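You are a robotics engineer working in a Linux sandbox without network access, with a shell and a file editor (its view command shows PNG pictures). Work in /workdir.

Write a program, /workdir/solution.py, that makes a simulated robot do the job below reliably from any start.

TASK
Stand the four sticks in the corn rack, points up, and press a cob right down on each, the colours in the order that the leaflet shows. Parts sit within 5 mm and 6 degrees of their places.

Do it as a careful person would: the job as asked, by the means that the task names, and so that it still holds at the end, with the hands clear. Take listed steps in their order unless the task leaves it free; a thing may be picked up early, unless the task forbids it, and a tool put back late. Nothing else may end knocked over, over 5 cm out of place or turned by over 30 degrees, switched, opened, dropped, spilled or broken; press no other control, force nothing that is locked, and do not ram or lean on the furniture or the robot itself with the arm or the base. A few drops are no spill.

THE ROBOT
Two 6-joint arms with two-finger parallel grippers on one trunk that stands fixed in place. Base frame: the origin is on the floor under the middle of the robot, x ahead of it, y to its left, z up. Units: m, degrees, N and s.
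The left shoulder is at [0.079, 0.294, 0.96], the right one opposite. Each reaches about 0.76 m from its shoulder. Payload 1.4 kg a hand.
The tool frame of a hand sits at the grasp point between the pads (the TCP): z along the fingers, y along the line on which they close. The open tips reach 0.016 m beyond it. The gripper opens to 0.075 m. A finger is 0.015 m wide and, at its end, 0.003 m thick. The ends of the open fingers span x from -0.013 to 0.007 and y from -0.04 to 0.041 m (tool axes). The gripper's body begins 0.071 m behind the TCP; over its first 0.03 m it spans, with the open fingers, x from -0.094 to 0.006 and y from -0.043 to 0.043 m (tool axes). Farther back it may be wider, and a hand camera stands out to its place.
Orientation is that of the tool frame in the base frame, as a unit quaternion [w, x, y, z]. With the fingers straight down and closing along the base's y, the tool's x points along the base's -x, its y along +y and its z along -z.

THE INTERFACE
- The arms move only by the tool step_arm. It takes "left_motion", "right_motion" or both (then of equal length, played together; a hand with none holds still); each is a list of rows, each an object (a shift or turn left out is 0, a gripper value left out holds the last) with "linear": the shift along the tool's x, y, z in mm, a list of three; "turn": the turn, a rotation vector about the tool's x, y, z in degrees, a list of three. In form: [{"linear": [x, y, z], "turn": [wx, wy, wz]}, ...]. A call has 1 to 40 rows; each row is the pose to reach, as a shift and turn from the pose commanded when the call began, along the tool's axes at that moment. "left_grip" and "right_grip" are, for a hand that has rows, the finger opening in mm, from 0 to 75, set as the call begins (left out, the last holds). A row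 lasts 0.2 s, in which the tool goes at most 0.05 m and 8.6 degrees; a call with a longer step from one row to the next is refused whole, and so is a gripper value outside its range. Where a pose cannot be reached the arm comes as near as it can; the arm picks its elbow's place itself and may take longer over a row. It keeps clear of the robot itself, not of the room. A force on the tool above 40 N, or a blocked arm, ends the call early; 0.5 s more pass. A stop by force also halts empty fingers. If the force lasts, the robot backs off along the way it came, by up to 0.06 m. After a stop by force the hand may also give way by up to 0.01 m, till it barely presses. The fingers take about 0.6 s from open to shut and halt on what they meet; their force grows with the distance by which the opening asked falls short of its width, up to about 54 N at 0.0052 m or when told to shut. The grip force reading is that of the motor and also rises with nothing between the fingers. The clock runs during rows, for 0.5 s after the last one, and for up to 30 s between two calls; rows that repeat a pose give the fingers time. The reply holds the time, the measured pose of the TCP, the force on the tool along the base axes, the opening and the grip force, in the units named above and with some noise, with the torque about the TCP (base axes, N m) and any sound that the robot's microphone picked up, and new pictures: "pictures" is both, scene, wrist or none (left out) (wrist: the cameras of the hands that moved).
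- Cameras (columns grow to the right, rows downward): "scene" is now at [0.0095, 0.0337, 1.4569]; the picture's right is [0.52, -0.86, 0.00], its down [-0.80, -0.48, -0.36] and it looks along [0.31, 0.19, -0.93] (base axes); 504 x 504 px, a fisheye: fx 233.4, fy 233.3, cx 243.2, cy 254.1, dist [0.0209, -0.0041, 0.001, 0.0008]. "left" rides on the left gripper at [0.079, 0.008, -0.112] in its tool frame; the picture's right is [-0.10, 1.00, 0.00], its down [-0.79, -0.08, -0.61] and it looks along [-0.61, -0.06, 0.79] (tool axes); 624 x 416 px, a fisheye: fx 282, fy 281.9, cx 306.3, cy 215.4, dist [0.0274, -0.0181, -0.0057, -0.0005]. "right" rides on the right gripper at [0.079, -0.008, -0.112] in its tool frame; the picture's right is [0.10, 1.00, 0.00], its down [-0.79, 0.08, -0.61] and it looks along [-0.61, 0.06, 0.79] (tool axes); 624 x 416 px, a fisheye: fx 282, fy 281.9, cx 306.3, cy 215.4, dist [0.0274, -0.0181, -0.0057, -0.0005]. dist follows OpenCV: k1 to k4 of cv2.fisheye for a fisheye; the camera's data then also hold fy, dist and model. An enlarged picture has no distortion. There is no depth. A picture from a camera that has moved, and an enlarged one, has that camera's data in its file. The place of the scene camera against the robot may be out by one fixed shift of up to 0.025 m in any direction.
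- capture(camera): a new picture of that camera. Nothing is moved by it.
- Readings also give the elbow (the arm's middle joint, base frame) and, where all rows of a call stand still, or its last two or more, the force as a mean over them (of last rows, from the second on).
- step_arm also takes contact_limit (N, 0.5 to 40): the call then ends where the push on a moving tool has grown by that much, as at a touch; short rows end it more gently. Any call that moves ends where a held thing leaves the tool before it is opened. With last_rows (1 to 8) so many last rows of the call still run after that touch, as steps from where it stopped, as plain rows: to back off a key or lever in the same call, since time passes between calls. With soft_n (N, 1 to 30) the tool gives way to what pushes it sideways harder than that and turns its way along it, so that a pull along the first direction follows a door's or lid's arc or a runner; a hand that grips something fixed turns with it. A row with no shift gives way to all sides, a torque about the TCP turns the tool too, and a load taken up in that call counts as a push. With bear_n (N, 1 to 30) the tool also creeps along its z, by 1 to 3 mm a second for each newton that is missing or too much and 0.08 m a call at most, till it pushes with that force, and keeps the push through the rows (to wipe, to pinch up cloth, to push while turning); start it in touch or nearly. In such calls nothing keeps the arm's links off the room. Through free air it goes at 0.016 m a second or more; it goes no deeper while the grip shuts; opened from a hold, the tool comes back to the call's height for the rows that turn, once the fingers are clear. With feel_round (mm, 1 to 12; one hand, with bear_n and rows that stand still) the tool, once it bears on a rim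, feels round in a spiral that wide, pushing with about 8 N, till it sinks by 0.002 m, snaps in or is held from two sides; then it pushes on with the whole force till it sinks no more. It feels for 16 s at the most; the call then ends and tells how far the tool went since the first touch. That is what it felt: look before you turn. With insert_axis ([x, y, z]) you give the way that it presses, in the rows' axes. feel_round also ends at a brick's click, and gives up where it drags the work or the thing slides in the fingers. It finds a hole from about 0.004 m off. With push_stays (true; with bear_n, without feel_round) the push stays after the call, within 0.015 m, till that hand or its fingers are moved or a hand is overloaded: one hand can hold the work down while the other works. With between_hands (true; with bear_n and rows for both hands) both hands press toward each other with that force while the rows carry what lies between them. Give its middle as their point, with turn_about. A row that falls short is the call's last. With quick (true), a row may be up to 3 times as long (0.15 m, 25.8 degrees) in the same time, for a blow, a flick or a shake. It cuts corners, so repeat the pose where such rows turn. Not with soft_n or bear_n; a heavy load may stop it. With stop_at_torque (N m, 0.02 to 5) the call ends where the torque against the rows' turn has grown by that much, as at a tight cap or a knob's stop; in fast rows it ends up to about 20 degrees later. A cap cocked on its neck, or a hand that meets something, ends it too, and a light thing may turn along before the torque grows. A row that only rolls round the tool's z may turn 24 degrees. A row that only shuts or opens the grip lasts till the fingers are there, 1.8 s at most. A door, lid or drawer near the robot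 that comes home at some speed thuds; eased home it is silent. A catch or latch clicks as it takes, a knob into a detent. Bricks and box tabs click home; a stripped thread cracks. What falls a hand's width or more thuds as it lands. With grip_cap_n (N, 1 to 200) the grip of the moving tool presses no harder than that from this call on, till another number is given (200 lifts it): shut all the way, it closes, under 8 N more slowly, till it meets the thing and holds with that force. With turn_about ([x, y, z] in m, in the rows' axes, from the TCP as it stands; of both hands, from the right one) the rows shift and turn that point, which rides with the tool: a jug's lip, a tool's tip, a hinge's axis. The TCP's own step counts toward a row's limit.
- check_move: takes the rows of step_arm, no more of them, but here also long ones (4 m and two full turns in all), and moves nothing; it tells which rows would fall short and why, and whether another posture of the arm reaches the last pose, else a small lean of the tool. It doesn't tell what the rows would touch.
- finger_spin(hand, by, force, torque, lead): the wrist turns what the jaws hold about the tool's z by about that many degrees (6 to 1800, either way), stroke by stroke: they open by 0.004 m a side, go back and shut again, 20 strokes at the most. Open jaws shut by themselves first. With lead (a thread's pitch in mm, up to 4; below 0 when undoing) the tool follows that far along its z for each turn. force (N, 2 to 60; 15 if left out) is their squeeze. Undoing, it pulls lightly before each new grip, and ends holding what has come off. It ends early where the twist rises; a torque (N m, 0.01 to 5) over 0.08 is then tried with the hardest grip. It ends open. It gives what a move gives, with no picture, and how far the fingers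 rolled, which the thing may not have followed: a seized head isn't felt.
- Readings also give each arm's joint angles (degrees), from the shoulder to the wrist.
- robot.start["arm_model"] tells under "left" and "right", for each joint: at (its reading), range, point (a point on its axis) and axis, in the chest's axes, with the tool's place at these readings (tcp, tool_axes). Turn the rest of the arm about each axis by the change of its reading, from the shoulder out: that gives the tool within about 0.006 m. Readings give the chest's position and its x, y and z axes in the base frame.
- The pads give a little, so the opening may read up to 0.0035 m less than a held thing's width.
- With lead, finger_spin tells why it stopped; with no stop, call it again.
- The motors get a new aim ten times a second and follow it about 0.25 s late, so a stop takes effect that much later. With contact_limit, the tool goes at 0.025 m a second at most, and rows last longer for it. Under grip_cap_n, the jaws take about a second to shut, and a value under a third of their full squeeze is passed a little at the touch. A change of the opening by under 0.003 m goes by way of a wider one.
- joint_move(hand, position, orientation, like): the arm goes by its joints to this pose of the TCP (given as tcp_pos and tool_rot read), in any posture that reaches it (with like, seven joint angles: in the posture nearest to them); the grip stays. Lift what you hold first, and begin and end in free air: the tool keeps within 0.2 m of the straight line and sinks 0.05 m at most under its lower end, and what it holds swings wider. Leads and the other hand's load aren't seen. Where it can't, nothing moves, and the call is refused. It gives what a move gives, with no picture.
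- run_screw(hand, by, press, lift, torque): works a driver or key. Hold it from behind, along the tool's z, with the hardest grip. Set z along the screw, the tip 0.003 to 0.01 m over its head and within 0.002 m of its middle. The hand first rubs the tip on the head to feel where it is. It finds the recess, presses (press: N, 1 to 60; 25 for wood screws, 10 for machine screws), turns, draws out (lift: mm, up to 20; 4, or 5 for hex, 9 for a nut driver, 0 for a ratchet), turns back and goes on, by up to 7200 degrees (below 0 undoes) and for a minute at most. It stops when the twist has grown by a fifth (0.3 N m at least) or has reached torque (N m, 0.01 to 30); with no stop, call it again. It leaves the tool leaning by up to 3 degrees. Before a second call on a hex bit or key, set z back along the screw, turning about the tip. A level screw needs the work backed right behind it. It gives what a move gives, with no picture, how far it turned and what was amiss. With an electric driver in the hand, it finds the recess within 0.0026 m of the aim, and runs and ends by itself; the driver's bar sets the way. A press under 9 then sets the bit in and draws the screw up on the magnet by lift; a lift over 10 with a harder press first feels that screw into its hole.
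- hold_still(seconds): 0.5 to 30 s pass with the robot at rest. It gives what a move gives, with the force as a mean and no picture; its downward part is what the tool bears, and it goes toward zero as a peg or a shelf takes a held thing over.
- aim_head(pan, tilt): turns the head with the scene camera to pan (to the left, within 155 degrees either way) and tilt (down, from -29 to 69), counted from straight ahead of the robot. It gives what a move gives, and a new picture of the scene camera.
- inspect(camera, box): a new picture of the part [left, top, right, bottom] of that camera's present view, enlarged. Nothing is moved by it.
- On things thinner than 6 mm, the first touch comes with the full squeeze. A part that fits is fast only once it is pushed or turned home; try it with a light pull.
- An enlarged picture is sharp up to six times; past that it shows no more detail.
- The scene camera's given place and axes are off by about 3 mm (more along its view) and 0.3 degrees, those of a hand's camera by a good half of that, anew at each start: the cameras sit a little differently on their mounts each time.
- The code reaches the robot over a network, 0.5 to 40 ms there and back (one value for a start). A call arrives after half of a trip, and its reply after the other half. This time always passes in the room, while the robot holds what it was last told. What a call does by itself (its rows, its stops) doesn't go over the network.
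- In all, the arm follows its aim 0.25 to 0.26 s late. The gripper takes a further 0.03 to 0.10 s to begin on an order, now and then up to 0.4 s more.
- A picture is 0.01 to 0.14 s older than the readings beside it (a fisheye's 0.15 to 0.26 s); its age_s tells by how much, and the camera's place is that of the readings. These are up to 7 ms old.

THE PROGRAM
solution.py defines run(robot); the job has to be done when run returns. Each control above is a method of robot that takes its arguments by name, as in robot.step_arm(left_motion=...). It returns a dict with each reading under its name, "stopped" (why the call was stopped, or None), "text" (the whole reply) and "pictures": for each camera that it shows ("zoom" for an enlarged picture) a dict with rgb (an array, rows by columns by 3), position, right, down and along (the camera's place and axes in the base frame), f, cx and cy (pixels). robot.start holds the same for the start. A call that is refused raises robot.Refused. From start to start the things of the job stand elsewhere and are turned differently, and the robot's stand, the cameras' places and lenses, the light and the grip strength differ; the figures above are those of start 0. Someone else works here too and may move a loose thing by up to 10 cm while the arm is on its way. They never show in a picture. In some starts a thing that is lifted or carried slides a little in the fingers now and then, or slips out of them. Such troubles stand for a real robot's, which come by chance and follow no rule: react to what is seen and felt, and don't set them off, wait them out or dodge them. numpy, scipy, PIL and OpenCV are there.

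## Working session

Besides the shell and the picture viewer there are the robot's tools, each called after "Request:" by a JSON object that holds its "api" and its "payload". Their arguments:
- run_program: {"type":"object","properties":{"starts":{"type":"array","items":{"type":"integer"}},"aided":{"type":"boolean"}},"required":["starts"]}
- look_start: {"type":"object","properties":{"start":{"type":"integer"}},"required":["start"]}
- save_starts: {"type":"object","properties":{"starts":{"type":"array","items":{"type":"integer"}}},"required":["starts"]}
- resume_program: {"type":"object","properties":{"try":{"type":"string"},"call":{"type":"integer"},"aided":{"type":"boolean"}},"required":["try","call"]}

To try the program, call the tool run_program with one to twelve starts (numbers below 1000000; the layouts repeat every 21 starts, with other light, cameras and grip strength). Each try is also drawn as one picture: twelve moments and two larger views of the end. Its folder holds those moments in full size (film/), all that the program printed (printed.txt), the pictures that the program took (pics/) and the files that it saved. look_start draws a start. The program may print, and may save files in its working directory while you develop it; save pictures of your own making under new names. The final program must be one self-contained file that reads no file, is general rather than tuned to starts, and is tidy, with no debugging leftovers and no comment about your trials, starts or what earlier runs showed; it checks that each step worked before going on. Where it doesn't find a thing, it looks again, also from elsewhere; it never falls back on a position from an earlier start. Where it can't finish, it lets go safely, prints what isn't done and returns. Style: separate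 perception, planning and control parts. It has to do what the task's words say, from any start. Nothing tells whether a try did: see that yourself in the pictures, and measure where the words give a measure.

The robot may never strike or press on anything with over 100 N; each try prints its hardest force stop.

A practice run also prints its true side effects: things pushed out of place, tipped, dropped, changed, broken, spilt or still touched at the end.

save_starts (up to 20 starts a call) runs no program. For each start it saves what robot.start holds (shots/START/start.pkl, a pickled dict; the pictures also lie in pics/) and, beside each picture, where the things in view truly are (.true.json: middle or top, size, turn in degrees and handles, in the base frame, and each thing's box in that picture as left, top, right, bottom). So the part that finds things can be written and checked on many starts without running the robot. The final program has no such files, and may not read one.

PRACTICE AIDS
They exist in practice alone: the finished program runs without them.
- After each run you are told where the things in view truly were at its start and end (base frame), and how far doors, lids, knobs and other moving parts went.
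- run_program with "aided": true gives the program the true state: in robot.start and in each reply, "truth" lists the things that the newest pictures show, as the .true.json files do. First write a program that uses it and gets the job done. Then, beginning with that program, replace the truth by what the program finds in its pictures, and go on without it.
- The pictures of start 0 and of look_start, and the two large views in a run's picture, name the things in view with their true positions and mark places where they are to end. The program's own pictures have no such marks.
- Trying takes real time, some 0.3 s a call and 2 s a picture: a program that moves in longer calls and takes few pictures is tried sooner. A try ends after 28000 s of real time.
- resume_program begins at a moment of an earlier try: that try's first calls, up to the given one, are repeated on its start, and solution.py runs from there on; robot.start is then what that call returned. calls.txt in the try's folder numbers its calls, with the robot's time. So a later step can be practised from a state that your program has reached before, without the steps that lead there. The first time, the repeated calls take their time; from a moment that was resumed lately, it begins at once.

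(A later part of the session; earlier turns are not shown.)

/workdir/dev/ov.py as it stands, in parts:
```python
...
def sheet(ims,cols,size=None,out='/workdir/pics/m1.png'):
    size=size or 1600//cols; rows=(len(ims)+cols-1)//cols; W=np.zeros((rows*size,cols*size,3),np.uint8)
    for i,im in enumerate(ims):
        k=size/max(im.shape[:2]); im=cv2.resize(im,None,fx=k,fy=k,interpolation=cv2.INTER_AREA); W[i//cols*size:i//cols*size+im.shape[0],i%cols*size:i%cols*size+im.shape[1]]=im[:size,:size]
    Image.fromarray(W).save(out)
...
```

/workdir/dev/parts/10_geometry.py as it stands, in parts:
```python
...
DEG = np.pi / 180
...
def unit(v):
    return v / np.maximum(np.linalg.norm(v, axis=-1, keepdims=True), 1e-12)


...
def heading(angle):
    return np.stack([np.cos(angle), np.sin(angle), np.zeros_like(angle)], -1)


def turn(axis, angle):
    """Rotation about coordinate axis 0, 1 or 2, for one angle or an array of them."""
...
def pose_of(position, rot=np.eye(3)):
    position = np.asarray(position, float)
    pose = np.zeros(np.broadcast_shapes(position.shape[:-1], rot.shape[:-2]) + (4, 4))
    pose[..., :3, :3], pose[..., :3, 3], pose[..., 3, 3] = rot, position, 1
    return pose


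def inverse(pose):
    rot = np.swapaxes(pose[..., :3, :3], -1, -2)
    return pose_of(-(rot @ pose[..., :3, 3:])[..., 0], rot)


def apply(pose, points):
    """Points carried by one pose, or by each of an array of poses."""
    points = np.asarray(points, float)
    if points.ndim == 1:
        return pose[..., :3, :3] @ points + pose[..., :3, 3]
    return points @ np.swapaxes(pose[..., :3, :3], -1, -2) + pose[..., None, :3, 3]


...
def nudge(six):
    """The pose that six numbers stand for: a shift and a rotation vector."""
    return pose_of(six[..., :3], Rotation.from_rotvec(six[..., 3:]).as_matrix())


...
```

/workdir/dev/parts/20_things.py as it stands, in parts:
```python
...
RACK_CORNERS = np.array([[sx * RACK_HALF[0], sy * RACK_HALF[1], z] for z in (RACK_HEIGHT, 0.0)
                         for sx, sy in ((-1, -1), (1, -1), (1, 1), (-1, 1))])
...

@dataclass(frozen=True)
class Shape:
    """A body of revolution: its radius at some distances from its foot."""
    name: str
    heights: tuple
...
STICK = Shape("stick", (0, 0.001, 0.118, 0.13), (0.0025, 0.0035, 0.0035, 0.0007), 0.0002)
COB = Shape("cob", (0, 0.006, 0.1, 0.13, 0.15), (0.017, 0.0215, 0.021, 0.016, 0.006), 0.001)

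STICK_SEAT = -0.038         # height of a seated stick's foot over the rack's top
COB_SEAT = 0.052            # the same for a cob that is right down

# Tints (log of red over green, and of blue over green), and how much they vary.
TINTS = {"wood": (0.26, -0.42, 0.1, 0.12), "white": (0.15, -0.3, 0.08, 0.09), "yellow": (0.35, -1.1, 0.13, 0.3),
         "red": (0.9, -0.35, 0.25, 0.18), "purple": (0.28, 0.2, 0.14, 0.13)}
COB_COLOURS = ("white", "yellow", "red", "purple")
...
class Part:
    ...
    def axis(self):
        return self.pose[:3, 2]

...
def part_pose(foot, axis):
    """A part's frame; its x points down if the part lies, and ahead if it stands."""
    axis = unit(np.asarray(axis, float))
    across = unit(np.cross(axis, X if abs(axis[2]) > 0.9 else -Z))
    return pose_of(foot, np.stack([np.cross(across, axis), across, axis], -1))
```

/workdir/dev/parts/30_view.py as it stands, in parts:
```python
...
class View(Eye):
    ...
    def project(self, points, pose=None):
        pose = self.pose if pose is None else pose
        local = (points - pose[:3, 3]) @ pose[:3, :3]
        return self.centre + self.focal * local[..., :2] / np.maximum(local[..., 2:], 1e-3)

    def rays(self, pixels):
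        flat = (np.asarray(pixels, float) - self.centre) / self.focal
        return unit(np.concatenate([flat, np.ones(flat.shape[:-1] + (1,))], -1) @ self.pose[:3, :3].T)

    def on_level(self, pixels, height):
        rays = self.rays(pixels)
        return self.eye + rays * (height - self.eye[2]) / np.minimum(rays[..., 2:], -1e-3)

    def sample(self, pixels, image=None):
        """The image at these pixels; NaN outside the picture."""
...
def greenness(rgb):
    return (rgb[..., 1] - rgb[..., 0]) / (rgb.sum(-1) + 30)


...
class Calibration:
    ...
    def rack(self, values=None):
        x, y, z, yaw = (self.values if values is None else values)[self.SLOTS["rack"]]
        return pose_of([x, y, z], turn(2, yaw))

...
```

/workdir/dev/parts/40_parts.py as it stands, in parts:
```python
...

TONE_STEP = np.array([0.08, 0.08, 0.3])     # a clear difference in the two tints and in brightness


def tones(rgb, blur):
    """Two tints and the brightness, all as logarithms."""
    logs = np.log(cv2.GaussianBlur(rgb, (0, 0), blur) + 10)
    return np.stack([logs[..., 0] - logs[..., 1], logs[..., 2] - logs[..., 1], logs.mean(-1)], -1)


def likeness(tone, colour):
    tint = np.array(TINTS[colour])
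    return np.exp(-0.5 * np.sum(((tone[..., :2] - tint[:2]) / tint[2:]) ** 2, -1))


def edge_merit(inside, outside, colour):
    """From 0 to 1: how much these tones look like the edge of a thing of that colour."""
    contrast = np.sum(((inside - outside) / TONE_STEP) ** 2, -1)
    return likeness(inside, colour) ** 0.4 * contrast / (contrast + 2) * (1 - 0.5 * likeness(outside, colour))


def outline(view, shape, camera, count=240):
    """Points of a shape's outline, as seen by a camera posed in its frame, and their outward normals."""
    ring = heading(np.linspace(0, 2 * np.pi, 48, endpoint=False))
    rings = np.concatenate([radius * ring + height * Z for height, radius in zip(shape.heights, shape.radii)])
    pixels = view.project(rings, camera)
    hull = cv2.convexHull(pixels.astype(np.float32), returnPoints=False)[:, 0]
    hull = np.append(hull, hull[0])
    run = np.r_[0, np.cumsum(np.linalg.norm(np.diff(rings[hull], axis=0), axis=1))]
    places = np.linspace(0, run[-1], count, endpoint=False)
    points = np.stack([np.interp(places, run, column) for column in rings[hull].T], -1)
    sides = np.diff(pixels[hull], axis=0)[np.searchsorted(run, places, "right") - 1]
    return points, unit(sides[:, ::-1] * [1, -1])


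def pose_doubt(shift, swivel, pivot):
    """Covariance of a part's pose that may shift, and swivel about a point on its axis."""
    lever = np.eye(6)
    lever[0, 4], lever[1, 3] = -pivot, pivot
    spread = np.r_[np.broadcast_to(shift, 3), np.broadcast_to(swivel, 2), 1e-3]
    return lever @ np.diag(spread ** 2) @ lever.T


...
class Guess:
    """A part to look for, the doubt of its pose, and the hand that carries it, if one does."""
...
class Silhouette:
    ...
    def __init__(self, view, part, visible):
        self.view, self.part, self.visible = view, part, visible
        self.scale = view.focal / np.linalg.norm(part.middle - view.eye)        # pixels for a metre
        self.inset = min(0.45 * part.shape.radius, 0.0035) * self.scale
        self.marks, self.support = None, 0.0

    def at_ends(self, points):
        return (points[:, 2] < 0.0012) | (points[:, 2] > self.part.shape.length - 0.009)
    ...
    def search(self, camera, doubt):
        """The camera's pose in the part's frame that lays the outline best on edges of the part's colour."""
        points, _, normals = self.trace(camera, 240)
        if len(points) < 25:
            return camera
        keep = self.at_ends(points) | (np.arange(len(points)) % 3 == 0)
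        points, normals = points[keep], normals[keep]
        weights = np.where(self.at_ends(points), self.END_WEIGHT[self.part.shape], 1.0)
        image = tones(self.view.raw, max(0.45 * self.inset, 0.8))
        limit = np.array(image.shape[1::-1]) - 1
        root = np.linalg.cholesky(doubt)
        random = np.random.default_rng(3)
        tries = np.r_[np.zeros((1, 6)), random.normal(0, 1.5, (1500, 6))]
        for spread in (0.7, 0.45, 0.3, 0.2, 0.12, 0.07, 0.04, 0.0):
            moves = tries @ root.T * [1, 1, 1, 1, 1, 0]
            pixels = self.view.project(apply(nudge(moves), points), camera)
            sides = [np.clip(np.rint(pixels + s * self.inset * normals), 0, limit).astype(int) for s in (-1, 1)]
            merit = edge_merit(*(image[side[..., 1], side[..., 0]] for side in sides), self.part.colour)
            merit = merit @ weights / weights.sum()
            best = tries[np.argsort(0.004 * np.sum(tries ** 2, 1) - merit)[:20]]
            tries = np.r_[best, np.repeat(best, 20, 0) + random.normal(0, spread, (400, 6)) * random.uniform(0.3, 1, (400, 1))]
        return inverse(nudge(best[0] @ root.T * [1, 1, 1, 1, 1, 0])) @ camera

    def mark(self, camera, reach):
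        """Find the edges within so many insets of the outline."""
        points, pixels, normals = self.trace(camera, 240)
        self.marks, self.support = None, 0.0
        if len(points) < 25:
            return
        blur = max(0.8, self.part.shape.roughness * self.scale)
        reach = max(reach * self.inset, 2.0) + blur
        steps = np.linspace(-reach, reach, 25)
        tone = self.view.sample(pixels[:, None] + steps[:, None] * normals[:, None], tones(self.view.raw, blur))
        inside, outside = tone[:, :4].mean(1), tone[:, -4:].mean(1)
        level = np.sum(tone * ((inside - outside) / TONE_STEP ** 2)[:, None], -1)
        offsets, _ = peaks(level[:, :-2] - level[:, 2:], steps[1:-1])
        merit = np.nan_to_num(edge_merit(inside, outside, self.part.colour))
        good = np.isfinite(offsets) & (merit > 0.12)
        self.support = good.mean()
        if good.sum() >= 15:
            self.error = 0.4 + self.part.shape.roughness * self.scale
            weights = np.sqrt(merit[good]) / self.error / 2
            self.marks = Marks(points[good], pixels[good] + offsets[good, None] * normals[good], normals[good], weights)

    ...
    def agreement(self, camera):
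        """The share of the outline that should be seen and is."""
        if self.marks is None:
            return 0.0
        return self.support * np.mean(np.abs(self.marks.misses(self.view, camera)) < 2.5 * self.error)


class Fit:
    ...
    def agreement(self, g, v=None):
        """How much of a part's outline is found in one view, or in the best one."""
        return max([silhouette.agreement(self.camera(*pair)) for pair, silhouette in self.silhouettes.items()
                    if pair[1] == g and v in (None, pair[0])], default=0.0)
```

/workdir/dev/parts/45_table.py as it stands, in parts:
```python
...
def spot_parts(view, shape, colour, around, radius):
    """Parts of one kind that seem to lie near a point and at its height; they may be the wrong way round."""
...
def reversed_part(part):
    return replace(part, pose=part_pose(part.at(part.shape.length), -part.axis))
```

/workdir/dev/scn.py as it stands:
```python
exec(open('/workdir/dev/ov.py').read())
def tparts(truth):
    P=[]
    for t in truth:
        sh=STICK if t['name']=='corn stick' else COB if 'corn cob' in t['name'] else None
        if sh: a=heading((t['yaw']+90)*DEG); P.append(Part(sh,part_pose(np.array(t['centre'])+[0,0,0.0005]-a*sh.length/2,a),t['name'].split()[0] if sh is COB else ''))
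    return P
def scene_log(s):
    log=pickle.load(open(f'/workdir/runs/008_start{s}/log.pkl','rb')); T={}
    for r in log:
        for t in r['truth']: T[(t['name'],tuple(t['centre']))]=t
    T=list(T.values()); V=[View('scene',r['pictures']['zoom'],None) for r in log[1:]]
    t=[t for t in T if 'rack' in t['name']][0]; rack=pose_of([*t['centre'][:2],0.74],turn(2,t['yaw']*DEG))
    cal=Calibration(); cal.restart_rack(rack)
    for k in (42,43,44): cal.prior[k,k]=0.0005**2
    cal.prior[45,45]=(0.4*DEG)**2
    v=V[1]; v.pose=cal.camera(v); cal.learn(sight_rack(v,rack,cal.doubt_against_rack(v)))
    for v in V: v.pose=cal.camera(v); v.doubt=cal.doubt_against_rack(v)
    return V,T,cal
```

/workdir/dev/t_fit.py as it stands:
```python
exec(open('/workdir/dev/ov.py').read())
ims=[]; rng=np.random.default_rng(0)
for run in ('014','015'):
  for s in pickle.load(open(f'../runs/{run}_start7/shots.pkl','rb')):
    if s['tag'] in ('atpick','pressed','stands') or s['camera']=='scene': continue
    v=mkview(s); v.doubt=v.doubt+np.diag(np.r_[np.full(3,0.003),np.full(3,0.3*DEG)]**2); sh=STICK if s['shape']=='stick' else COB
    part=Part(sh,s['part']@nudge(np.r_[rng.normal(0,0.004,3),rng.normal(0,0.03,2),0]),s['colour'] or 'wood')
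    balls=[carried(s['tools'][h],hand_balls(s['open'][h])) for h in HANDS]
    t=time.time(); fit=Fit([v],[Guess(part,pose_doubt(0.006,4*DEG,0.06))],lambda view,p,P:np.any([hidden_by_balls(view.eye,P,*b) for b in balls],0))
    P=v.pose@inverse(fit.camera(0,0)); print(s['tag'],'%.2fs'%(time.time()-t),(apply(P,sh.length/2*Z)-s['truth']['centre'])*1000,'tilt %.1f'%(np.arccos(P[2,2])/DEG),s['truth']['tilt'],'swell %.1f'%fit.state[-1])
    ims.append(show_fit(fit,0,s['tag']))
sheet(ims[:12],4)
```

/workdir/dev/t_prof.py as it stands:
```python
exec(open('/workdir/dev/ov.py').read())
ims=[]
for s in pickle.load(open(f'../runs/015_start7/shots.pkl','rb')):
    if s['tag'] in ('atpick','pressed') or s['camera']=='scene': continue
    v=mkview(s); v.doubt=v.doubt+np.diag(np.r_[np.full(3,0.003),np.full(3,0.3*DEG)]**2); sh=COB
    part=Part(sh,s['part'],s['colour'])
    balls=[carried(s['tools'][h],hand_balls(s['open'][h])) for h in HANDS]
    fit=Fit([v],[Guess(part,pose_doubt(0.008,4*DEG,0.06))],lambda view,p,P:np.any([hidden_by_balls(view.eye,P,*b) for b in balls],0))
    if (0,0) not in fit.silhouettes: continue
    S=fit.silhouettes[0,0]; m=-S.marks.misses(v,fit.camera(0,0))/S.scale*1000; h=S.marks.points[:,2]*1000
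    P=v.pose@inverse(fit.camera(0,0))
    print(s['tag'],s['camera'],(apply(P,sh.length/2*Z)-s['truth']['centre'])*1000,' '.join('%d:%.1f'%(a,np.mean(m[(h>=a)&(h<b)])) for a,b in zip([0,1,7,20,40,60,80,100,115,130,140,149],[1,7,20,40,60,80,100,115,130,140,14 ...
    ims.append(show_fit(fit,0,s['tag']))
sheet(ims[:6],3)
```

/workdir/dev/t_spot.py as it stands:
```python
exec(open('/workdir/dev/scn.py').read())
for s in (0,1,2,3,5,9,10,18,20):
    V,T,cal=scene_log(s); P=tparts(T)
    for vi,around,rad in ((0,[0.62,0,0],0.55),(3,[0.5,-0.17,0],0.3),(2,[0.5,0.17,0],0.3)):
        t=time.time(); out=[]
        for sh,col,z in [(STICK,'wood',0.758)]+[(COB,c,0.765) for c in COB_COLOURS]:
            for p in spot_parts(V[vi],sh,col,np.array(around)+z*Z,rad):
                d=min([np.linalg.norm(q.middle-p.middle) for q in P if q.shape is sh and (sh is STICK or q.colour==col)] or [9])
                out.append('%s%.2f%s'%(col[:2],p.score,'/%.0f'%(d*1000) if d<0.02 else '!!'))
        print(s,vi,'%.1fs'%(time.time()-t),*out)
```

View /workdir/pics/m1.png

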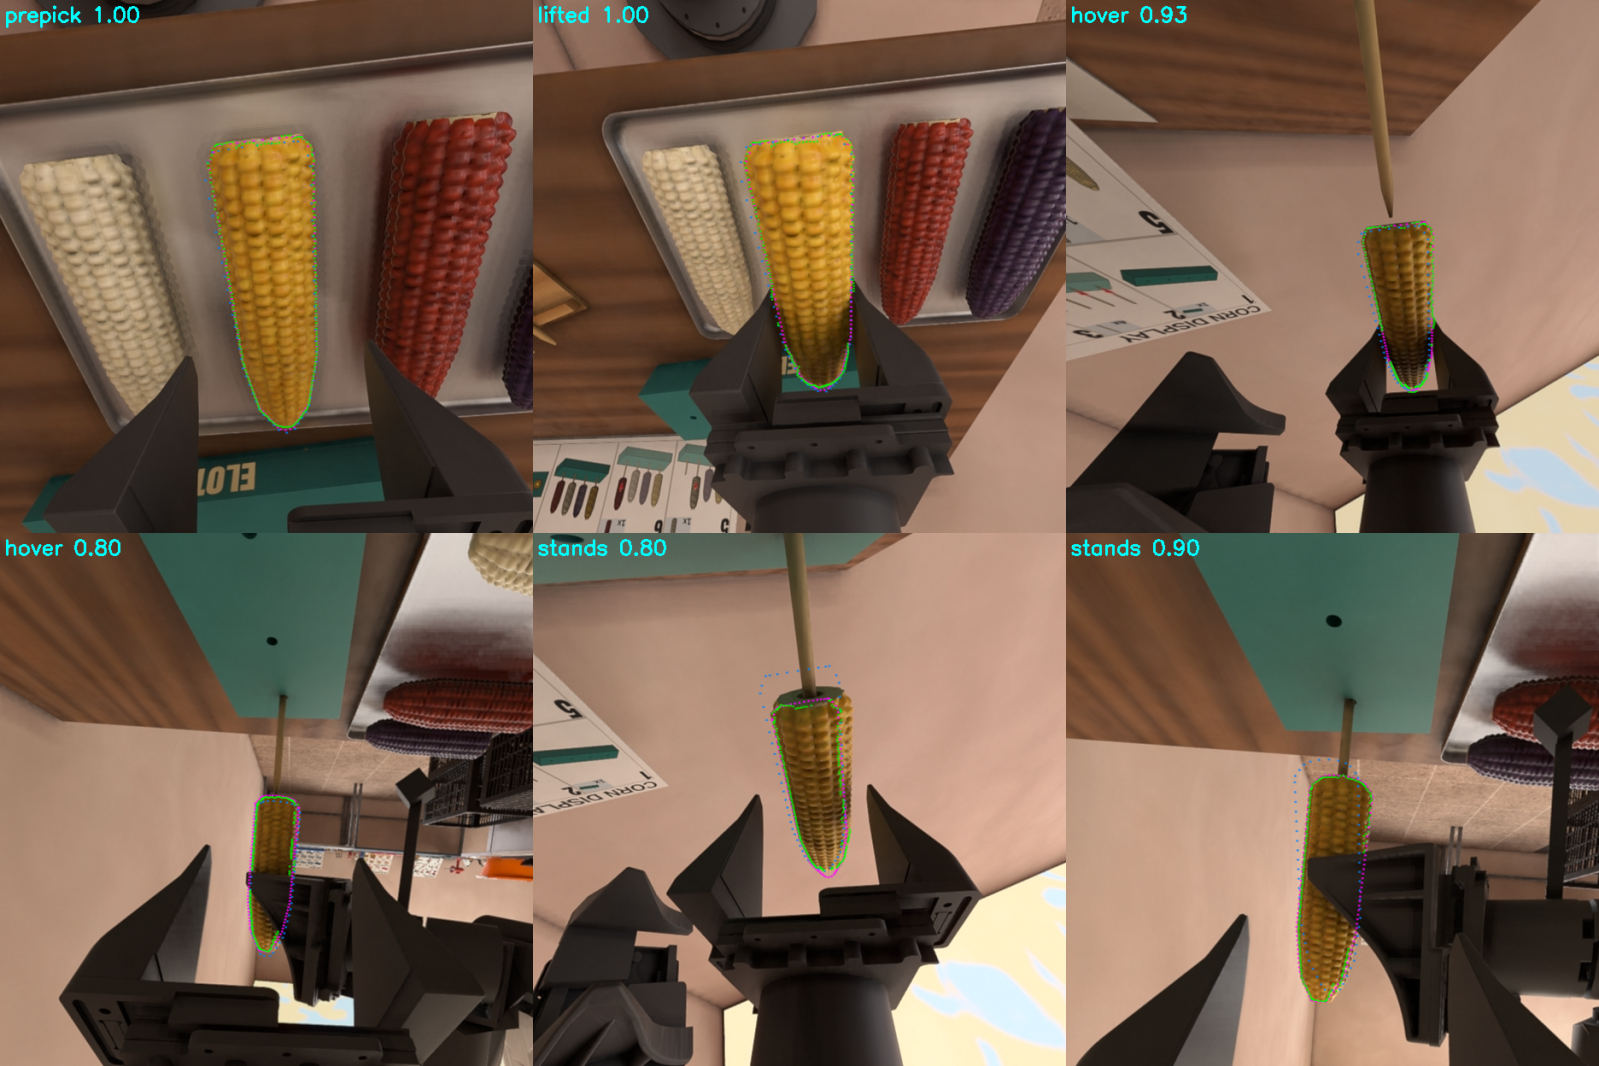

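```bash
cd /workdir/dev; python3 - <<'E'
p='parts/40_parts.py'; s=open(p).read()
s=s.replace("logs = np.log(cv2.GaussianBlur(rgb, (0, 0), blur) + 10)","logs = cv2.GaussianBlur(np.log(rgb + 10), (0, 0), blur)")
open(p,'w').write(s)
E
python3 t_prof.py; python3 t_fit.py; python3 t_spot.py | grep -v ' 0 ' | cut -c1-150
```

```text
prepick left [-1.77  0.6  -1.99] 0:-0.1 1:0.4 7:0.1 20:0.1 40:0.1 60:0.2 80:0.3 100:0.1 115:0.3 130:0.6 140:0.1 149:-1.1
lifted left [-1.26  2.04 -1.24] 0:-0.3 1:0.8 7:0.1 20:0.1 40:0.1 60:0.9 80:1.1 100:0.3 115:0.5 130:0.5 140:-0.5 149:-1.5
hover left [-0.59  3.29  5.29] 0:-0.3 1:0.2 7:-0.4 20:0.0 40:-0.1 60:0.7 80:0.0 100:-0.9 115:-0.2 130:0.2 140:-0.6 149:1.2
hover right [ 1.56 -0.3   1.99] 0:-1.5 1:-1.8 7:-2.3 20:-2.3 40:-2.0 60:-1.7 80:-1.9 100:-2.0 115:-2.0 130:-1.4 140:-1.3 149:-1.3
stands left [10.98  2.41 11.67] 0:-1.2 1:-0.3 7:-0.4 20:-1.4 40:-1.1 60:-0.8 80:-1.4 100:-0.8 115:0.7 130:0.2 140:-1.8 149:-2.6
stands right [ 1.75 -0.69  2.79] 0:-0.6 1:-0.3 7:-0.3 20:-0.5 40:-0.6 60:-0.7 80:-0.9 100:-1.0 115:-0.9 130:0.1 140:-0.4 149:-0.5
prepick 0.50s [-1.79  1.65 -0.62] tilt 89.9 90 swell 0.3
lifted 0.42s [-0.27 -0.08 -3.72] tilt 92.6 90 swell -0.0
giver 0.41s [-2.04  1.17  2.57] tilt 42.6 42 swell -0.5
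taker 0.49s [-0.64 -4.74  2.94] tilt 41.7 42 swell -0.1
taken 0.44s [-1.6  -1.21  3.56] tilt 42.8 43 swell -0.5
given 0.48s [-1.38  1.49  3.05] tilt 42.6 43 swell -0.0
hover 0.46s [2.85 3.93 1.88] tilt 1.2 1 swell 0.3
hover 0.43s [ 2.18 13.48 -1.46] tilt 3.6 1 swell -0.6
prepick 0.63s [-1.84  0.64 -1.11] tilt 89.3 90 swell 0.0
lifted 0.57s [-1.29  1.96 -1.03] tilt 88.9 90 swell 0.2
hover 0.55s [2.3  2.41 5.17] tilt 3.0 1 swell -0.5
hover 0.51s [1.51 0.25 2.1 ] tilt 3.0 1 swell -1.8
0 3 1.9s wo0.87/3 wo0.85/4 wo0.82/5 wo0.61/5 wo0.35!! wo0.27!! wh0.88/11
0 2 1.8s wh0.88/0 wh0.38!! wh0.30!! wh0.18!! wh0.17!! ye0.88/8 re0.91/8 pu0.88/9
1 3 1.5s wo0.87/4 wo0.86/2 wo0.84/2 wo0.64/2 wo0.20!! wo0.18!! wo0.18!! wh0.25!! wh0.23!! wh0.23!! wh0.17!! wh0.16!! wh0.15!!
1 2 1.5s wo0.32!! wh0.82/9 wh0.30!! wh0.28!! wh0.25!! wh0.19!! wh0.17!! ye0.84/9 re0.88/8 pu0.83/6
2 3 1.5s wo0.85/4 wo0.81/4 wo0.79/4 wo0.71/3 wo0.32!! wo0.23!! wo0.17!! wh0.17!!
2 2 1.5s wh0.83/9 wh0.27!! wh0.19!! wh0.16!! wh0.16!! ye0.92/7 re0.86/8 pu0.85/6
3 3 1.6s wo0.77/4 wo0.76/4 wo0.72/4 wo0.63/6 wo0.45!! wo0.38!! wo0.19!! wo0.17!! wo0.17!! wo0.16!! wh0.76/13
3 2 1.6s wo0.23!! wo0.20!! wh0.76/11 wh0.40!! wh0.33!! wh0.27!! wh0.18!! wh0.18!! ye0.86/9 re0.87/8 pu0.87/8
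5 3 1.4s wo0.85/4 wo0.84/2 wo0.84/2 wo0.53/2 wo0.38!! wo0.22!! wh0.26!! wh0.21!! wh0.20!! wh0.20!! wh0.18!! wh0.17!!
5 2 1.5s wo0.83/2 wo0.55/2 wo0.19!! wo0.18!! wh0.86/7 wh0.29!! wh0.24!! wh0.21!! wh0.20!! wh0.20!! wh0.16!! ye0.87/6 re0.92/5 pu0.89/9
9 3 1.3s wo0.82/5 wo0.79/6 wo0.77/4 wo0.71/4 wo0.38!! wo0.32!! wh0.77/10 wh0.27!! wh0.15!! ye0.91/8 re0.65/11
9 2 1.3s wo0.16!! wh0.33!! wh0.20!! ye0.91/8 re0.84/9 pu0.84/8
10 3 1.3s wo0.89/2 wo0.88/2 wo0.87/2 wo0.64/2 wo0.21!! wo0.18!! wh0.86/3 wh0.34!! wh0.28!! wh0.16!! ye0.87/9
10 2 1.4s wo0.16!! wh0.84/8 wh0.46!! wh0.30!! wh0.17!! ye0.86/9 re0.91/9 pu0.91/9
18 3 1.4s wo0.93/2 wo0.91/2 wo0.89/2 wo0.62/2 wo0.24!! wo0.20!! wo0.15!! wh0.88/8 wh0.16!!
18 2 1.3s wo0.50!! wh0.88/8 wh0.34!! wh0.23!! wh0.17!! ye0.86/8 re0.88/9 re0.16!! pu0.87/9
20 3 1.2s wo0.86/3 wo0.84/3 wo0.84/4 wo0.55/3 wo0.24!! wo0.15!! wh0.68/19
20 2 1.2s wo0.81/3 wo0.20!! wh0.87/7 wh0.46!! wh0.22!! wh0.19!! wh0.17!! wh0.16!! ye0.86/6 re0.91/5 re0.16!! pu0.90/6
```

```bash
cd /workdir/dev; cat > t_leaf.py <<'E'
exec(open('/workdir/dev/scn.py').read())
# corners read off the leaflet zooms (sheet scale 400/504)
C={5:[(1239-1200,156),(1521-1200,168),(1493-1200,358),(1236-1200,343)],10:[(537-400,503-400),(781-400,494-400),(761-400,665-400),(537-400,676-400)]}
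for s,c in C.items():
    V,T,cal=scene_log(s); v=V[4]; c=np.array(c)*504/400
    def pts(p):
        F=pose_of([p[0],p[1],0.74],turn(2,p[2])@turn(0,-p[5])); return apply(F,np.array([[-p[3]/2,0,p[4]],[p[3]/2,0,p[4]],[p[3]/2,0,0],[-p[3]/2,0,0]]))
    r=least_squares(lambda p:(v.project(pts(p))-c).ravel(),[0.8,-0.15,-1.57,0.42,0.29,0.3]); print(r.x[:5]*[1000,1000,57.3,1000,1000],r.x[5]/DEG,r.fun)
E
python3 t_leaf.py
```

```text
[ 665.74 -128.71  -94.28  424.62  302.85] 32.09172391326405 [ 0.13  0.09  0.06 -0.08 -0.06 -0.04 -0.14  0.03]
[ 823.73 -312.26  -86.28  423.29  301.7 ] 29.841981073190375 [-0.54 -0.11  0.15  0.13 -0.15  0.11  0.58 -0.13]
```

```bash
cd /workdir/dev; python3 - <<'E'
p='parts/20_things.py'; s=open(p).read()
s=s.replace('''

@dataclass(frozen=True)
class Shape:''','''
# The leaflet's frame lies in the middle of its lower edge; x runs to the right and y up the sheet.
LEAFLET_SIZE = np.array([0.424, 0.3])
LEAFLET_SLOPE = 60 * DEG
LEAFLET_CORNERS = np.array([[-0.5, 0, 0], [0.5, 0, 0], [0.5, 1, 0], [-0.5, 1, 0]]) * np.r_[LEAFLET_SIZE, 0]


@dataclass(frozen=True)
class Shape:''')
s=s.replace('''"purple": (0.28, 0.2, 0.14, 0.13)}''','''"purple": (0.28, 0.2, 0.14, 0.13),
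         "paper": (0.15, -0.2, 0.1, 0.1), "table": (0.41, -0.4, 0.08, 0.09)}''')
s=s.replace("0.0002)\nCOB","0.0002)\nCOB").replace('''0.001)


STICK_SEAT''','''0.001)

STICK_SEAT''')
open(p,'w').write(s)
p='parts/40_parts.py'; s=open(p).read()
a=s.index("        limit = np.array(image.shape"); b=s.index("    def mark(self")
s=s[:a]+'''
        def merit(moves):
            pixels = self.view.project(apply(nudge(moves * NO_SPIN), points), camera)
            return edges_merit(image, pixels, self.inset * normals, self.part.colour) @ weights / weights.sum()

        move, self.merit = seek(merit, doubt)
        return inverse(nudge(move * NO_SPIN)) @ camera

'''+s[b:]
s=s.replace('''def outline(view''','''def edges_merit(image, pixels, outward, colour):
    """The same for pixels of a picture of tones, with the step from each to just outside."""
    limit = np.array(image.shape[1::-1]) - 1
    sides = [np.clip(np.rint(pixels + side * outward), 0, limit).astype(int) for side in (-1, 1)]
    return edge_merit(*(image[side[..., 1], side[..., 0]] for side in sides), colour)


def seek(merit, doubt):
    """Random search for the move of highest merit, among moves with about the given covariance."""
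    root, size = np.linalg.cholesky(doubt), len(doubt)
    random = np.random.default_rng(3)
    tries = np.r_[np.zeros((1, size)), random.normal(0, 1.5, (1500, size))]
    for spread in (0.7, 0.45, 0.3, 0.2, 0.12, 0.07, 0.04, 0.0):
        merits = merit(tries @ root.T) - 0.004 * np.sum(tries ** 2, 1)
        best = tries[np.argsort(-merits)[:20]]
        jitter = random.normal(0, spread, (400, size)) * random.uniform(0.3, 1, (400, 1))
        tries = np.r_[best, np.repeat(best, 20, 0) + jitter]
    return root @ best[0], merits.max()


def outline(view''')
s=s.replace('''brightness


def tones''','''brightness
NO_SPIN = np.array([1, 1, 1, 1, 1, 0])      # a part looks the same however it is spun


def tones''')
s=s.replace("self.marks, self.support = None, 0.0\n\n    def at_ends","self.marks, self.support, self.merit = None, 0.0, 0.0\n\n    def at_ends")
open(p,'w').write(s)
E
cat >> parts/45_table.py <<'E'


def table_outline(view, height):
    """Corners of the table's top, from the largest brown patch of a view."""
    brown = (likeness(tones(view.raw, 1.5), "table") > 0.35).astype(np.uint8)
    _, labels, stats, _ = cv2.connectedComponentsWithStats(cv2.morphologyEx(brown, cv2.MORPH_OPEN, np.ones((7, 7))))
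    pixels = np.argwhere(labels == 1 + stats[1:, cv2.CC_STAT_AREA].argmax())[:, ::-1]
    return cv2.boxPoints(cv2.minAreaRect(view.on_level(pixels, height)[:, :2].astype(np.float32)))


def find_leaflet(view, rack):
    """Pose of the leaflet, found by the racks printed on it and fitted to its edges; or None."""
    real = np.zeros(view.raw.shape[:2], np.uint8)
    cv2.fillConvexPoly(real, cv2.convexHull(np.round(view.project(apply(rack, RACK_CORNERS))).astype(np.int32)), 1)
    real = cv2.dilate(real, np.ones((9, 9)))
    printed = np.argwhere(cv2.erode((greenness(view.rgb) > 0.025) * (1 - real), np.ones((3, 3))))[:, ::-1]
    if len(printed) < 100:
        return None
    middle = np.array([0, 0.4 * LEAFLET_SIZE[1], 0])
    seen = view.on_level(np.percentile(printed, [3, 97], axis=0).mean(0), rack[2, 3] + middle[1] * np.sin(LEAFLET_SLOPE))
    following = np.roll(LEAFLET_CORNERS, -1, 0)
    points = np.linspace(LEAFLET_CORNERS, following, 32, axis=1)[:, 1:-1].reshape(-1, 3)
    outward = np.repeat(unit(np.cross(following - LEAFLET_CORNERS, Z)), 30, 0)
    image = tones(view.raw, 0.8)

    def sheets(moves):
        rot = turn(2, moves[..., 2] - np.pi / 2) @ turn(0, LEAFLET_SLOPE)
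        return pose_of(seen + moves * [1, 1, 0], rot) @ pose_of(-middle)

    def merit(moves):
        pixels, beyond = (view.project(apply(sheets(moves), p)) for p in (points, points + 0.005 * outward))
        return edges_merit(image, pixels, beyond - pixels, "paper").mean(1)

    move, best = seek(merit, np.diag([0.025, 0.025, 12 * DEG]) ** 2)
    print('leaflet merit',best)
    return sheets(move) if best > 0.12 else None


def read_order(view, leaflet):
    """The colours, from left to right, in the leaflet's drawing of the rack from above; or None."""
    green = cv2.morphologyEx((greenness(view.rgb) > 0.04).astype(np.uint8), cv2.MORPH_CLOSE, np.ones((3, 3)))
    contours, family = cv2.findContours(green, cv2.RETR_CCOMP, cv2.CHAIN_APPROX_NONE)
    tone = tones(view.raw, 0.8)
    tints = np.array([TINTS[colour] for colour in COB_COLOURS])
    for k, drawing in enumerate(contours):
        discs = [cv2.minEnclosingCircle(hole) for hole, (*_, parent) in zip(contours, family[0])
                 if parent == k and cv2.contourArea(hole) > max(0.015 * cv2.contourArea(drawing), 20)]
        if len(discs) != len(COB_COLOURS):
            continue
        discs.sort(key=lambda disc: view.rays(disc[0]) @ leaflet[:3, 0])
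        spread = heading(np.arange(40) * 2.4)[:, :2] * np.sqrt(np.linspace(0, 0.4, 40))[:, None]
        seen = np.array([view.sample(middle + radius * spread, tone)[:, :2].mean(0) for middle, radius in discs])
        costs = np.sum(((seen[:, None] - tints[:, :2]) / tints[:, 2:]) ** 2, -1)
        ranked = sorted((costs[range(len(discs)), order].sum(), order) for order in itertools.permutations(range(len(discs))))
        print(seen.ravel(),ranked[0][0],ranked[1][0])
        if ranked[1][0] > 1.5 * ranked[0][0] + 4:
            return [COB_COLOURS[k] for k in ranked[0][1]]
    return None
E
cat > t_leaf.py <<'E'
exec(open('/workdir/dev/scn.py').read())
ims=[]
for s in (0,1,2,3,5,9,10,18,20):
    V,T,cal=scene_log(s); v=V[0]; L=find_leaflet(v,cal.rack()); O=table_outline(v,0.74)
    print(s,L[:3,3],np.arctan2(L[1,0],L[0,0])/DEG,read_order(V[4],L),O.ravel())
    im=v.raw.astype(np.uint8).copy()
    for P in (apply(L,LEAFLET_CORNERS),np.c_[O,np.full(4,0.74)]): cv2.polylines(im,[np.round(v.project(P)).astype(np.int32)],True,(0,255,255))
    ims.append(im)
sheet(ims,3,440)
E
python3 t_leaf.py
```

```text
leaflet merit 0.5408402598041012
[ 0.23 -0.72  0.16  0.06  0.12 -0.26  0.54 -0.21] 7.401760534248652 24.745551380169204
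0 [ 0.8  -0.16  0.74] -89.74729134245584 ['yellow', 'purple', 'white', 'red'] [ 0.37 -0.49  1.04 -0.5   1.04  0.38  0.37  0.38]
leaflet merit 0.6273094126557884
[ 0.23 -0.74  0.19  0.01  0.12 -0.3   0.55 -0.25] 7.162169289327377 24.74916316874008
1 [ 0.71 -0.07  0.74] -82.51667452011414 ['yellow', 'purple', 'white', 'red'] [ 0.27 -0.44  0.94 -0.45  0.94  0.43  0.27  0.43]
leaflet merit 0.5099978196230397
[ 0.22 -0.65  0.15  0.08  0.1  -0.22  0.54 -0.15] 9.170080700718644 25.141164590448597
2 [ 0.69 -0.19  0.74] -89.935425981782 ['yellow', 'purple', 'white', 'red'] [ 0.27  0.06  0.28 -0.45  0.74 -0.44  0.74  0.07]
leaflet merit 0.5051010027843938
[ 0.2  -0.7   0.15  0.07  0.09 -0.25  0.51 -0.17] 9.106071665612566 25.383997130895008
3 [ 0.85 -0.23  0.74] -91.56554915598767 ['yellow', 'purple', 'white', 'red'] [ 0.42 -0.49  0.92 -0.49  0.92  0.3   0.42  0.3 ]
leaflet merit 0.6865570470385699
[ 0.26 -0.82  0.18  0.04  0.13 -0.31  0.58 -0.23] 5.619588103816554 26.874121952230908
5 [ 0.67 -0.13  0.74] -94.32488469269255 ['yellow', 'purple', 'white', 'red'] [ 0.32  0.35  0.32 -0.45  0.89 -0.44  0.88  0.35]
leaflet merit 0.4878390797242708
[ 0.19 -0.64  0.13  0.08  0.09 -0.21  0.46 -0.14] 11.80198193150559 25.122533536002305
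9 [ 0.87 -0.28  0.74] -91.65583424018541 ['yellow', 'purple', 'white', 'red'] [ 0.16 -0.11  0.84 -0.85  1.15 -0.57  0.47  0.17]
leaflet merit 0.5288098979597844
[ 0.22 -0.75  0.17  0.03  0.12 -0.28  0.53 -0.23] 7.525585980271762 25.282593438607158
10 [ 0.82 -0.31  0.74] -85.79760840813964 ['yellow', 'purple', 'white', 'red'] [ 0.37 -0.59  1.04 -0.59  1.04  0.28  0.37  0.28]
leaflet merit 0.5435894181190822
[ 0.24 -0.68  0.18  0.03  0.13 -0.27  0.51 -0.21] 8.232094932460086 22.998182968235163
18 [ 0.85 -0.24  0.74] -85.74648547099498 ['yellow', 'purple', 'white', 'red'] [ 0.42 -0.49  1.09 -0.5   1.09  0.38  0.42  0.38]
leaflet merit 0.5465477396882706
[ 0.22 -0.68  0.16  0.03  0.11 -0.26  0.5  -0.21] 9.010831407500763 23.773365366701476
20 [ 0.86 -0.26  0.74] -88.25481636436375 ['yellow', 'purple', 'white', 'red'] [ 0.42 -0.49  1.08 -0.49  1.09  0.38  0.42  0.38]
```

View /workdir/pics/m1.png

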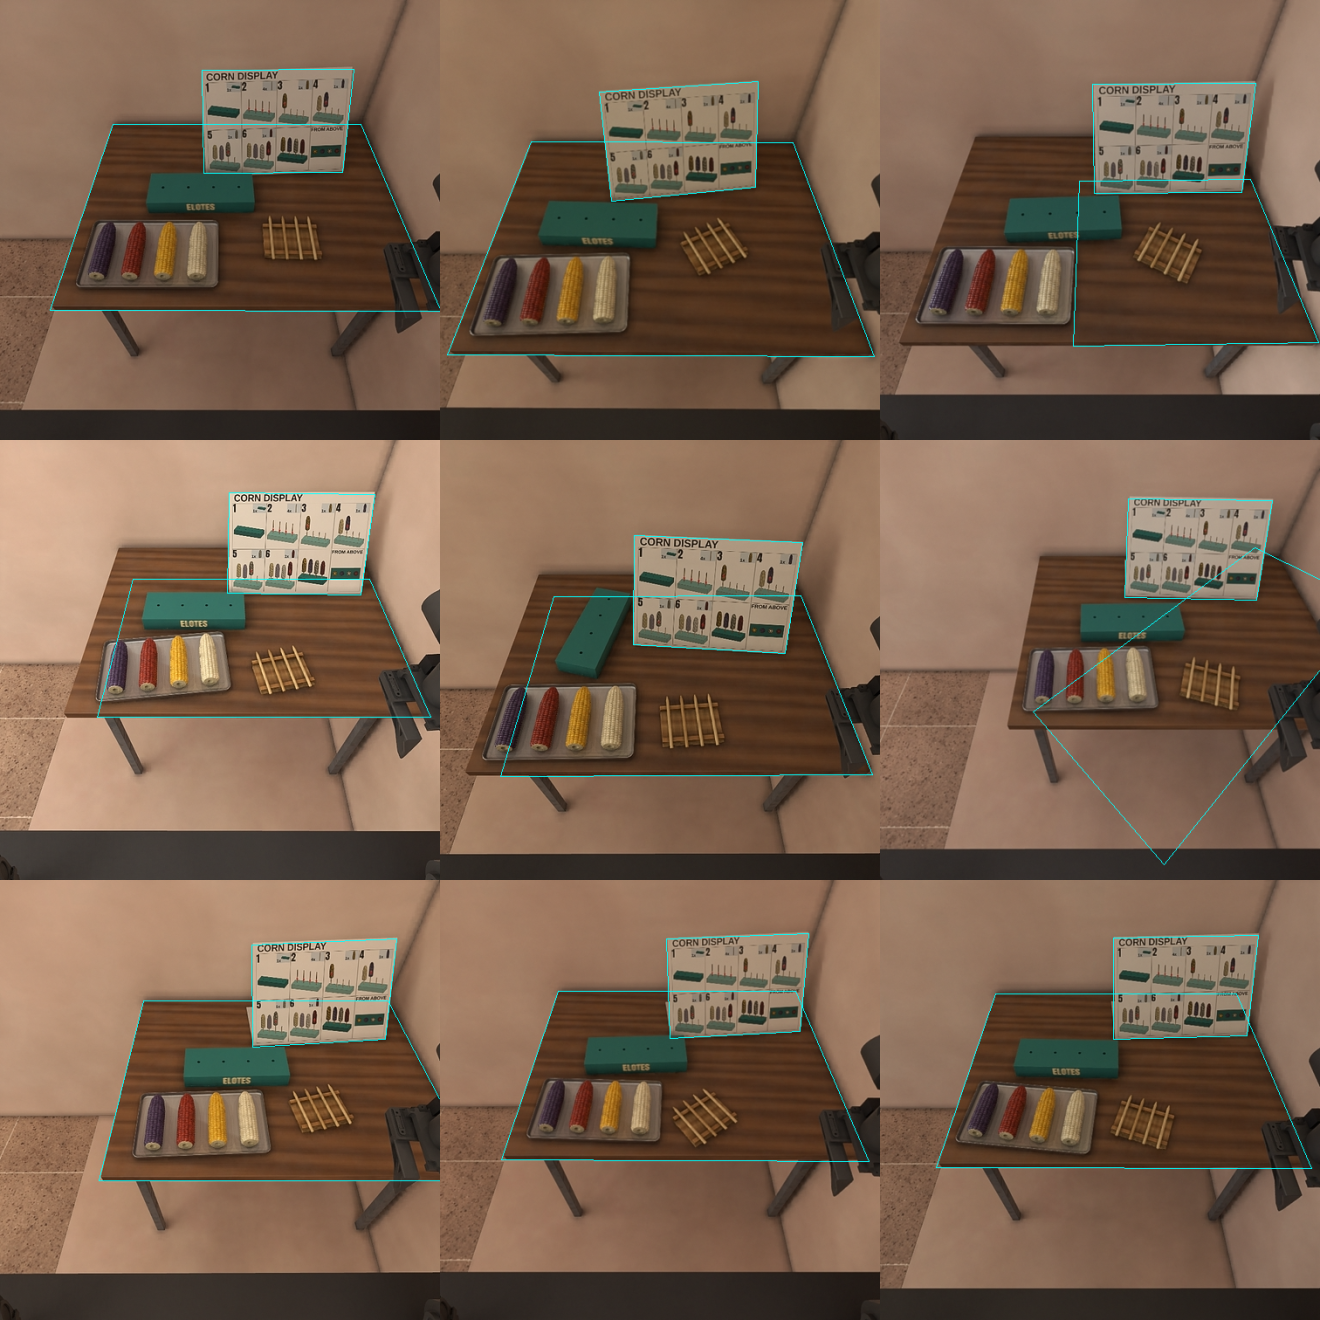

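```bash
cd /workdir/dev; python3 - <<'E'
p='parts/45_table.py'; s=open(p).read()
a=s.index('def table_outline'); b=s.index('def find_leaflet')
s=s[:a]+'''def right_edge(view, inside):
    """The y at which the table ends, going to the right from a point on it."""
    ahead, aside = np.meshgrid(np.linspace(-0.12, 0.05, 20), np.arange(-0.3, -0.7, -0.005))
    pixels = view.project(np.stack([inside[0] + ahead, aside, np.full_like(aside, inside[2])], -1))
    brown = np.nan_to_num(view.sample(pixels, likeness(tones(view.raw, 1.0), "table")))
    return aside[np.argmin(np.append((brown > 0.3).mean(1)[:-1] > 0.25, False)), 0]


'''+s[b:]
s=s.replace("    print('leaflet merit',best)\n","").replace("best > 0.12","best > 0.25").replace("        print(seen.ravel(),ranked[0][0],ranked[1][0])\n","").replace("1.5 * ranked[0][0] + 4","ranked[0][0] + 6")
open(p,'w').write(s)
E
cat > t_leaf.py <<'E'
exec(open('/workdir/dev/scn.py').read())
for s in (0,1,2,3,5,9,10,18,20):
    V,T,cal=scene_log(s); v=V[0]; print(s,'%.3f'%right_edge(v,cal.rack()[:3,3]),end=' | ')
    v=V[3]; P=tparts(T); t=time.time()
    for v,sh,col,ar in [(V[3],STICK,'wood',[0.5,-0.17,0.758])]+[(V[2],COB,c,[0.5,0.17,0.765]) for c in COB_COLOURS]:
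        v.doubt=np.diag(np.r_[np.full(3,0.0003),np.full(3,0.02*DEG)]**2)
        for p in spot_parts(v,sh,col,np.array(ar),0.3):
            if p.score<0.35: continue
            q=min(P,key=lambda q:np.linalg.norm(q.middle-p.middle)); ok=np.linalg.norm(q.middle-p.middle)<0.02
            if p.axis@q.axis<0: p=reversed_part(p)
            F=[Fit([v],[Guess(a,pose_doubt([0.005,0.003,0.008],[4*DEG,2*DEG],sh.length/2))],lambda v,p,P:np.zeros(len(P),bool)) for a in (p,reversed_part(p))]
            f=F[0]; e=apply(f.part_pose(0),sh.length/2*Z)-q.middle
            print(col[:2]+('' if ok else '!!'),'%.2f/%.2f'%tuple(f.agreement(0) for f in F),'m%.2f/%.2f'%tuple(f.silhouettes[0,0].merit if f.silhouettes else 0 for f in F),np.round(e*1000).astype(int) if ok else '',end='; ')
    print()
E
python3 t_leaf.py
```

```text
0 -0.495 | wo 1.00/0.95 m0.79/0.68 [ 0 -1 -1]; wo 1.00/0.95 m0.73/0.64 [ 0 -1 -1]; wo 1.00/0.95 m0.77/0.66 [ 1 -1 -2]; wo 0.99/0.97 m0.60/0.50 [ 1 -1 -2]; wh 1.00/0.72 m0.46/0.34 [1 0 2]; wh!! 0.45/0.53 m0.26/0.25 ; ye 0.87/0.73 m0.82/0.64 [ 6  1 -2]; re 0.92/0.69 m0.77/0.60 [ 7  1 -1]; pu 0.86/0.71 m0.66/0.50 [ 9  2 -3]; 
1 -0.445 | wo 1.00/0.94 m0.78/0.69 [ 0  0 -1]; wo 1.00/0.95 m0.74/0.65 [ 1  0 -2]; wo 1.00/0.95 m0.77/0.67 [ 1  0 -2]; wo 1.00/0.95 m0.64/0.55 [ 0  0 -1]; wh 1.00/0.66 m0.39/0.30 [0 0 1]; ye 0.81/0.59 m0.81/0.58 [ 7  2 -4]; re 0.90/0.69 m0.66/0.49 [ 7  3 -4]; pu 0.79/0.62 m0.60/0.42 [ 9  2 -2]; 
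2 -0.445 | wo 1.00/0.98 m0.62/0.56 [ 1  0 -2]; wo 1.00/0.97 m0.60/0.52 [ 1  0 -2]; wo 1.00/0.97 m0.59/0.52 [ 1  1 -2]; wo 0.99/0.96 m0.57/0.50 [ 1  1 -1]; wh 0.99/0.68 m0.42/0.30 [0 0 4]; ye 0.88/0.68 m0.79/0.57 [ 6  1 -1]; re 0.92/0.62 m0.69/0.49 [5 1 1]; pu 0.85/0.75 m0.63/0.45 [ 9  1 -3]; 
3 -0.495 | wo 1.00/0.96 m0.67/0.61 [ 2  0 -3]; wo 1.00/0.94 m0.65/0.56 [ 1  1 -2]; wo 1.00/0.95 m0.64/0.58 [ 2  1 -2]; wo 1.00/0.96 m0.67/0.59 [ 1  1 -2]; wo!! 0.62/0.69 m0.34/0.37 ; wo!! 0.77/0.77 m0.42/0.45 ; wh 0.99/0.81 m0.46/0.36 [0 1 3]; wh!! 0.58/0.50 m0.26/0.26 ; ye 0.88/0.66 m0.78/0.62 [ 2  1 -1]; re 0.88/0.74 m0.72/0.59 [ 2  1 -1]; pu 0.88/0.67 m0.66/0.52 [ 4  1 -1]; 
5 -0.445 | wo 1.00/0.94 m0.77/0.67 [ 1 -1 -1]; wo 1.00/0.95 m0.68/0.60 [ 1  0 -1]; wo 1.00/0.94 m0.78/0.67 [ 2 -1 -1]; wo 1.00/0.96 m0.58/0.51 [ 2 -1 -1]; wo!! 0.72/0.68 m0.39/0.35 ; wh 1.00/0.69 m0.42/0.34 [ 1 -1  2]; ye 0.80/0.65 m0.81/0.61 [ 8  0 -3]; re 0.90/0.67 m0.79/0.59 [ 7  0 -1]; pu 0.85/0.58 m0.67/0.47 [10  1 -2]; 
9 -0.635 | wo 1.00/0.96 m0.64/0.54 [ 3  0 -2]; wo 1.00/0.95 m0.64/0.54 [ 2 -1 -2]; wo 1.00/0.97 m0.58/0.51 [ 2  0 -2]; wo 1.00/0.96 m0.53/0.45 [ 2 -1 -2]; wo!! 0.53/0.54 m0.30/0.28 ; ye 0.88/0.68 m0.79/0.63 [ 2  0 -2]; re 0.89/0.68 m0.74/0.59 [ 4  0 -1]; pu 0.89/0.65 m0.68/0.52 [4 0 0]; 
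10 -0.595 | wo 0.99/0.94 m0.80/0.70 [ 2  0 -1]; wo 1.00/0.95 m0.80/0.70 [ 2  0 -1]; wo 1.00/0.94 m0.82/0.70 [ 2  0 -1]; wo 1.00/0.95 m0.65/0.55 [ 2  0 -1]; wh 0.99/0.93 m0.46/0.43 [3 1 2]; wh!! 0.48/0.49 m0.29/0.29 ; ye 0.88/0.66 m0.81/0.64 [ 6  0 -2]; re 0.87/0.70 m0.79/0.64 [ 6  0 -3]; pu 0.88/0.74 m0.69/0.54 [ 6  1 -3]; 
18 -0.495 | wo 1.00/0.95 m0.77/0.69 [ 2  0 -1]; wo 0.99/0.95 m0.75/0.68 [ 2  0 -2]; wo 1.00/0.94 m0.75/0.65 [ 2  0 -2]; wo 0.99/0.95 m0.59/0.53 [2 1 0]; wh 0.98/0.73 m0.44/0.35 [1 0 3]; ye 0.88/0.71 m0.79/0.63 [ 7  0 -2]; re 0.98/0.72 m0.67/0.56 [ 3  0 -1]; pu 0.89/0.67 m0.60/0.45 [ 9  1 -2]; 
20 -0.495 | wo 1.00/0.95 m0.76/0.65 [ 0  1 -2]; wo 0.99/0.95 m0.71/0.62 [ 0  2 -1]; wo 0.99/0.96 m0.76/0.65 [ 0  2 -1]; wo 0.99/0.95 m0.57/0.49 [ 0  2 -1]; wh 0.99/0.68 m0.38/0.30 [0 1 3]; wh!! 0.50/0.42 m0.27/0.27 ; ye 0.86/0.68 m0.81/0.63 [ 6  1 -2]; re 0.90/0.71 m0.73/0.58 [ 6  1 -1]; pu 0.86/0.66 m0.67/0.50 [ 6  1 -1]; 
```

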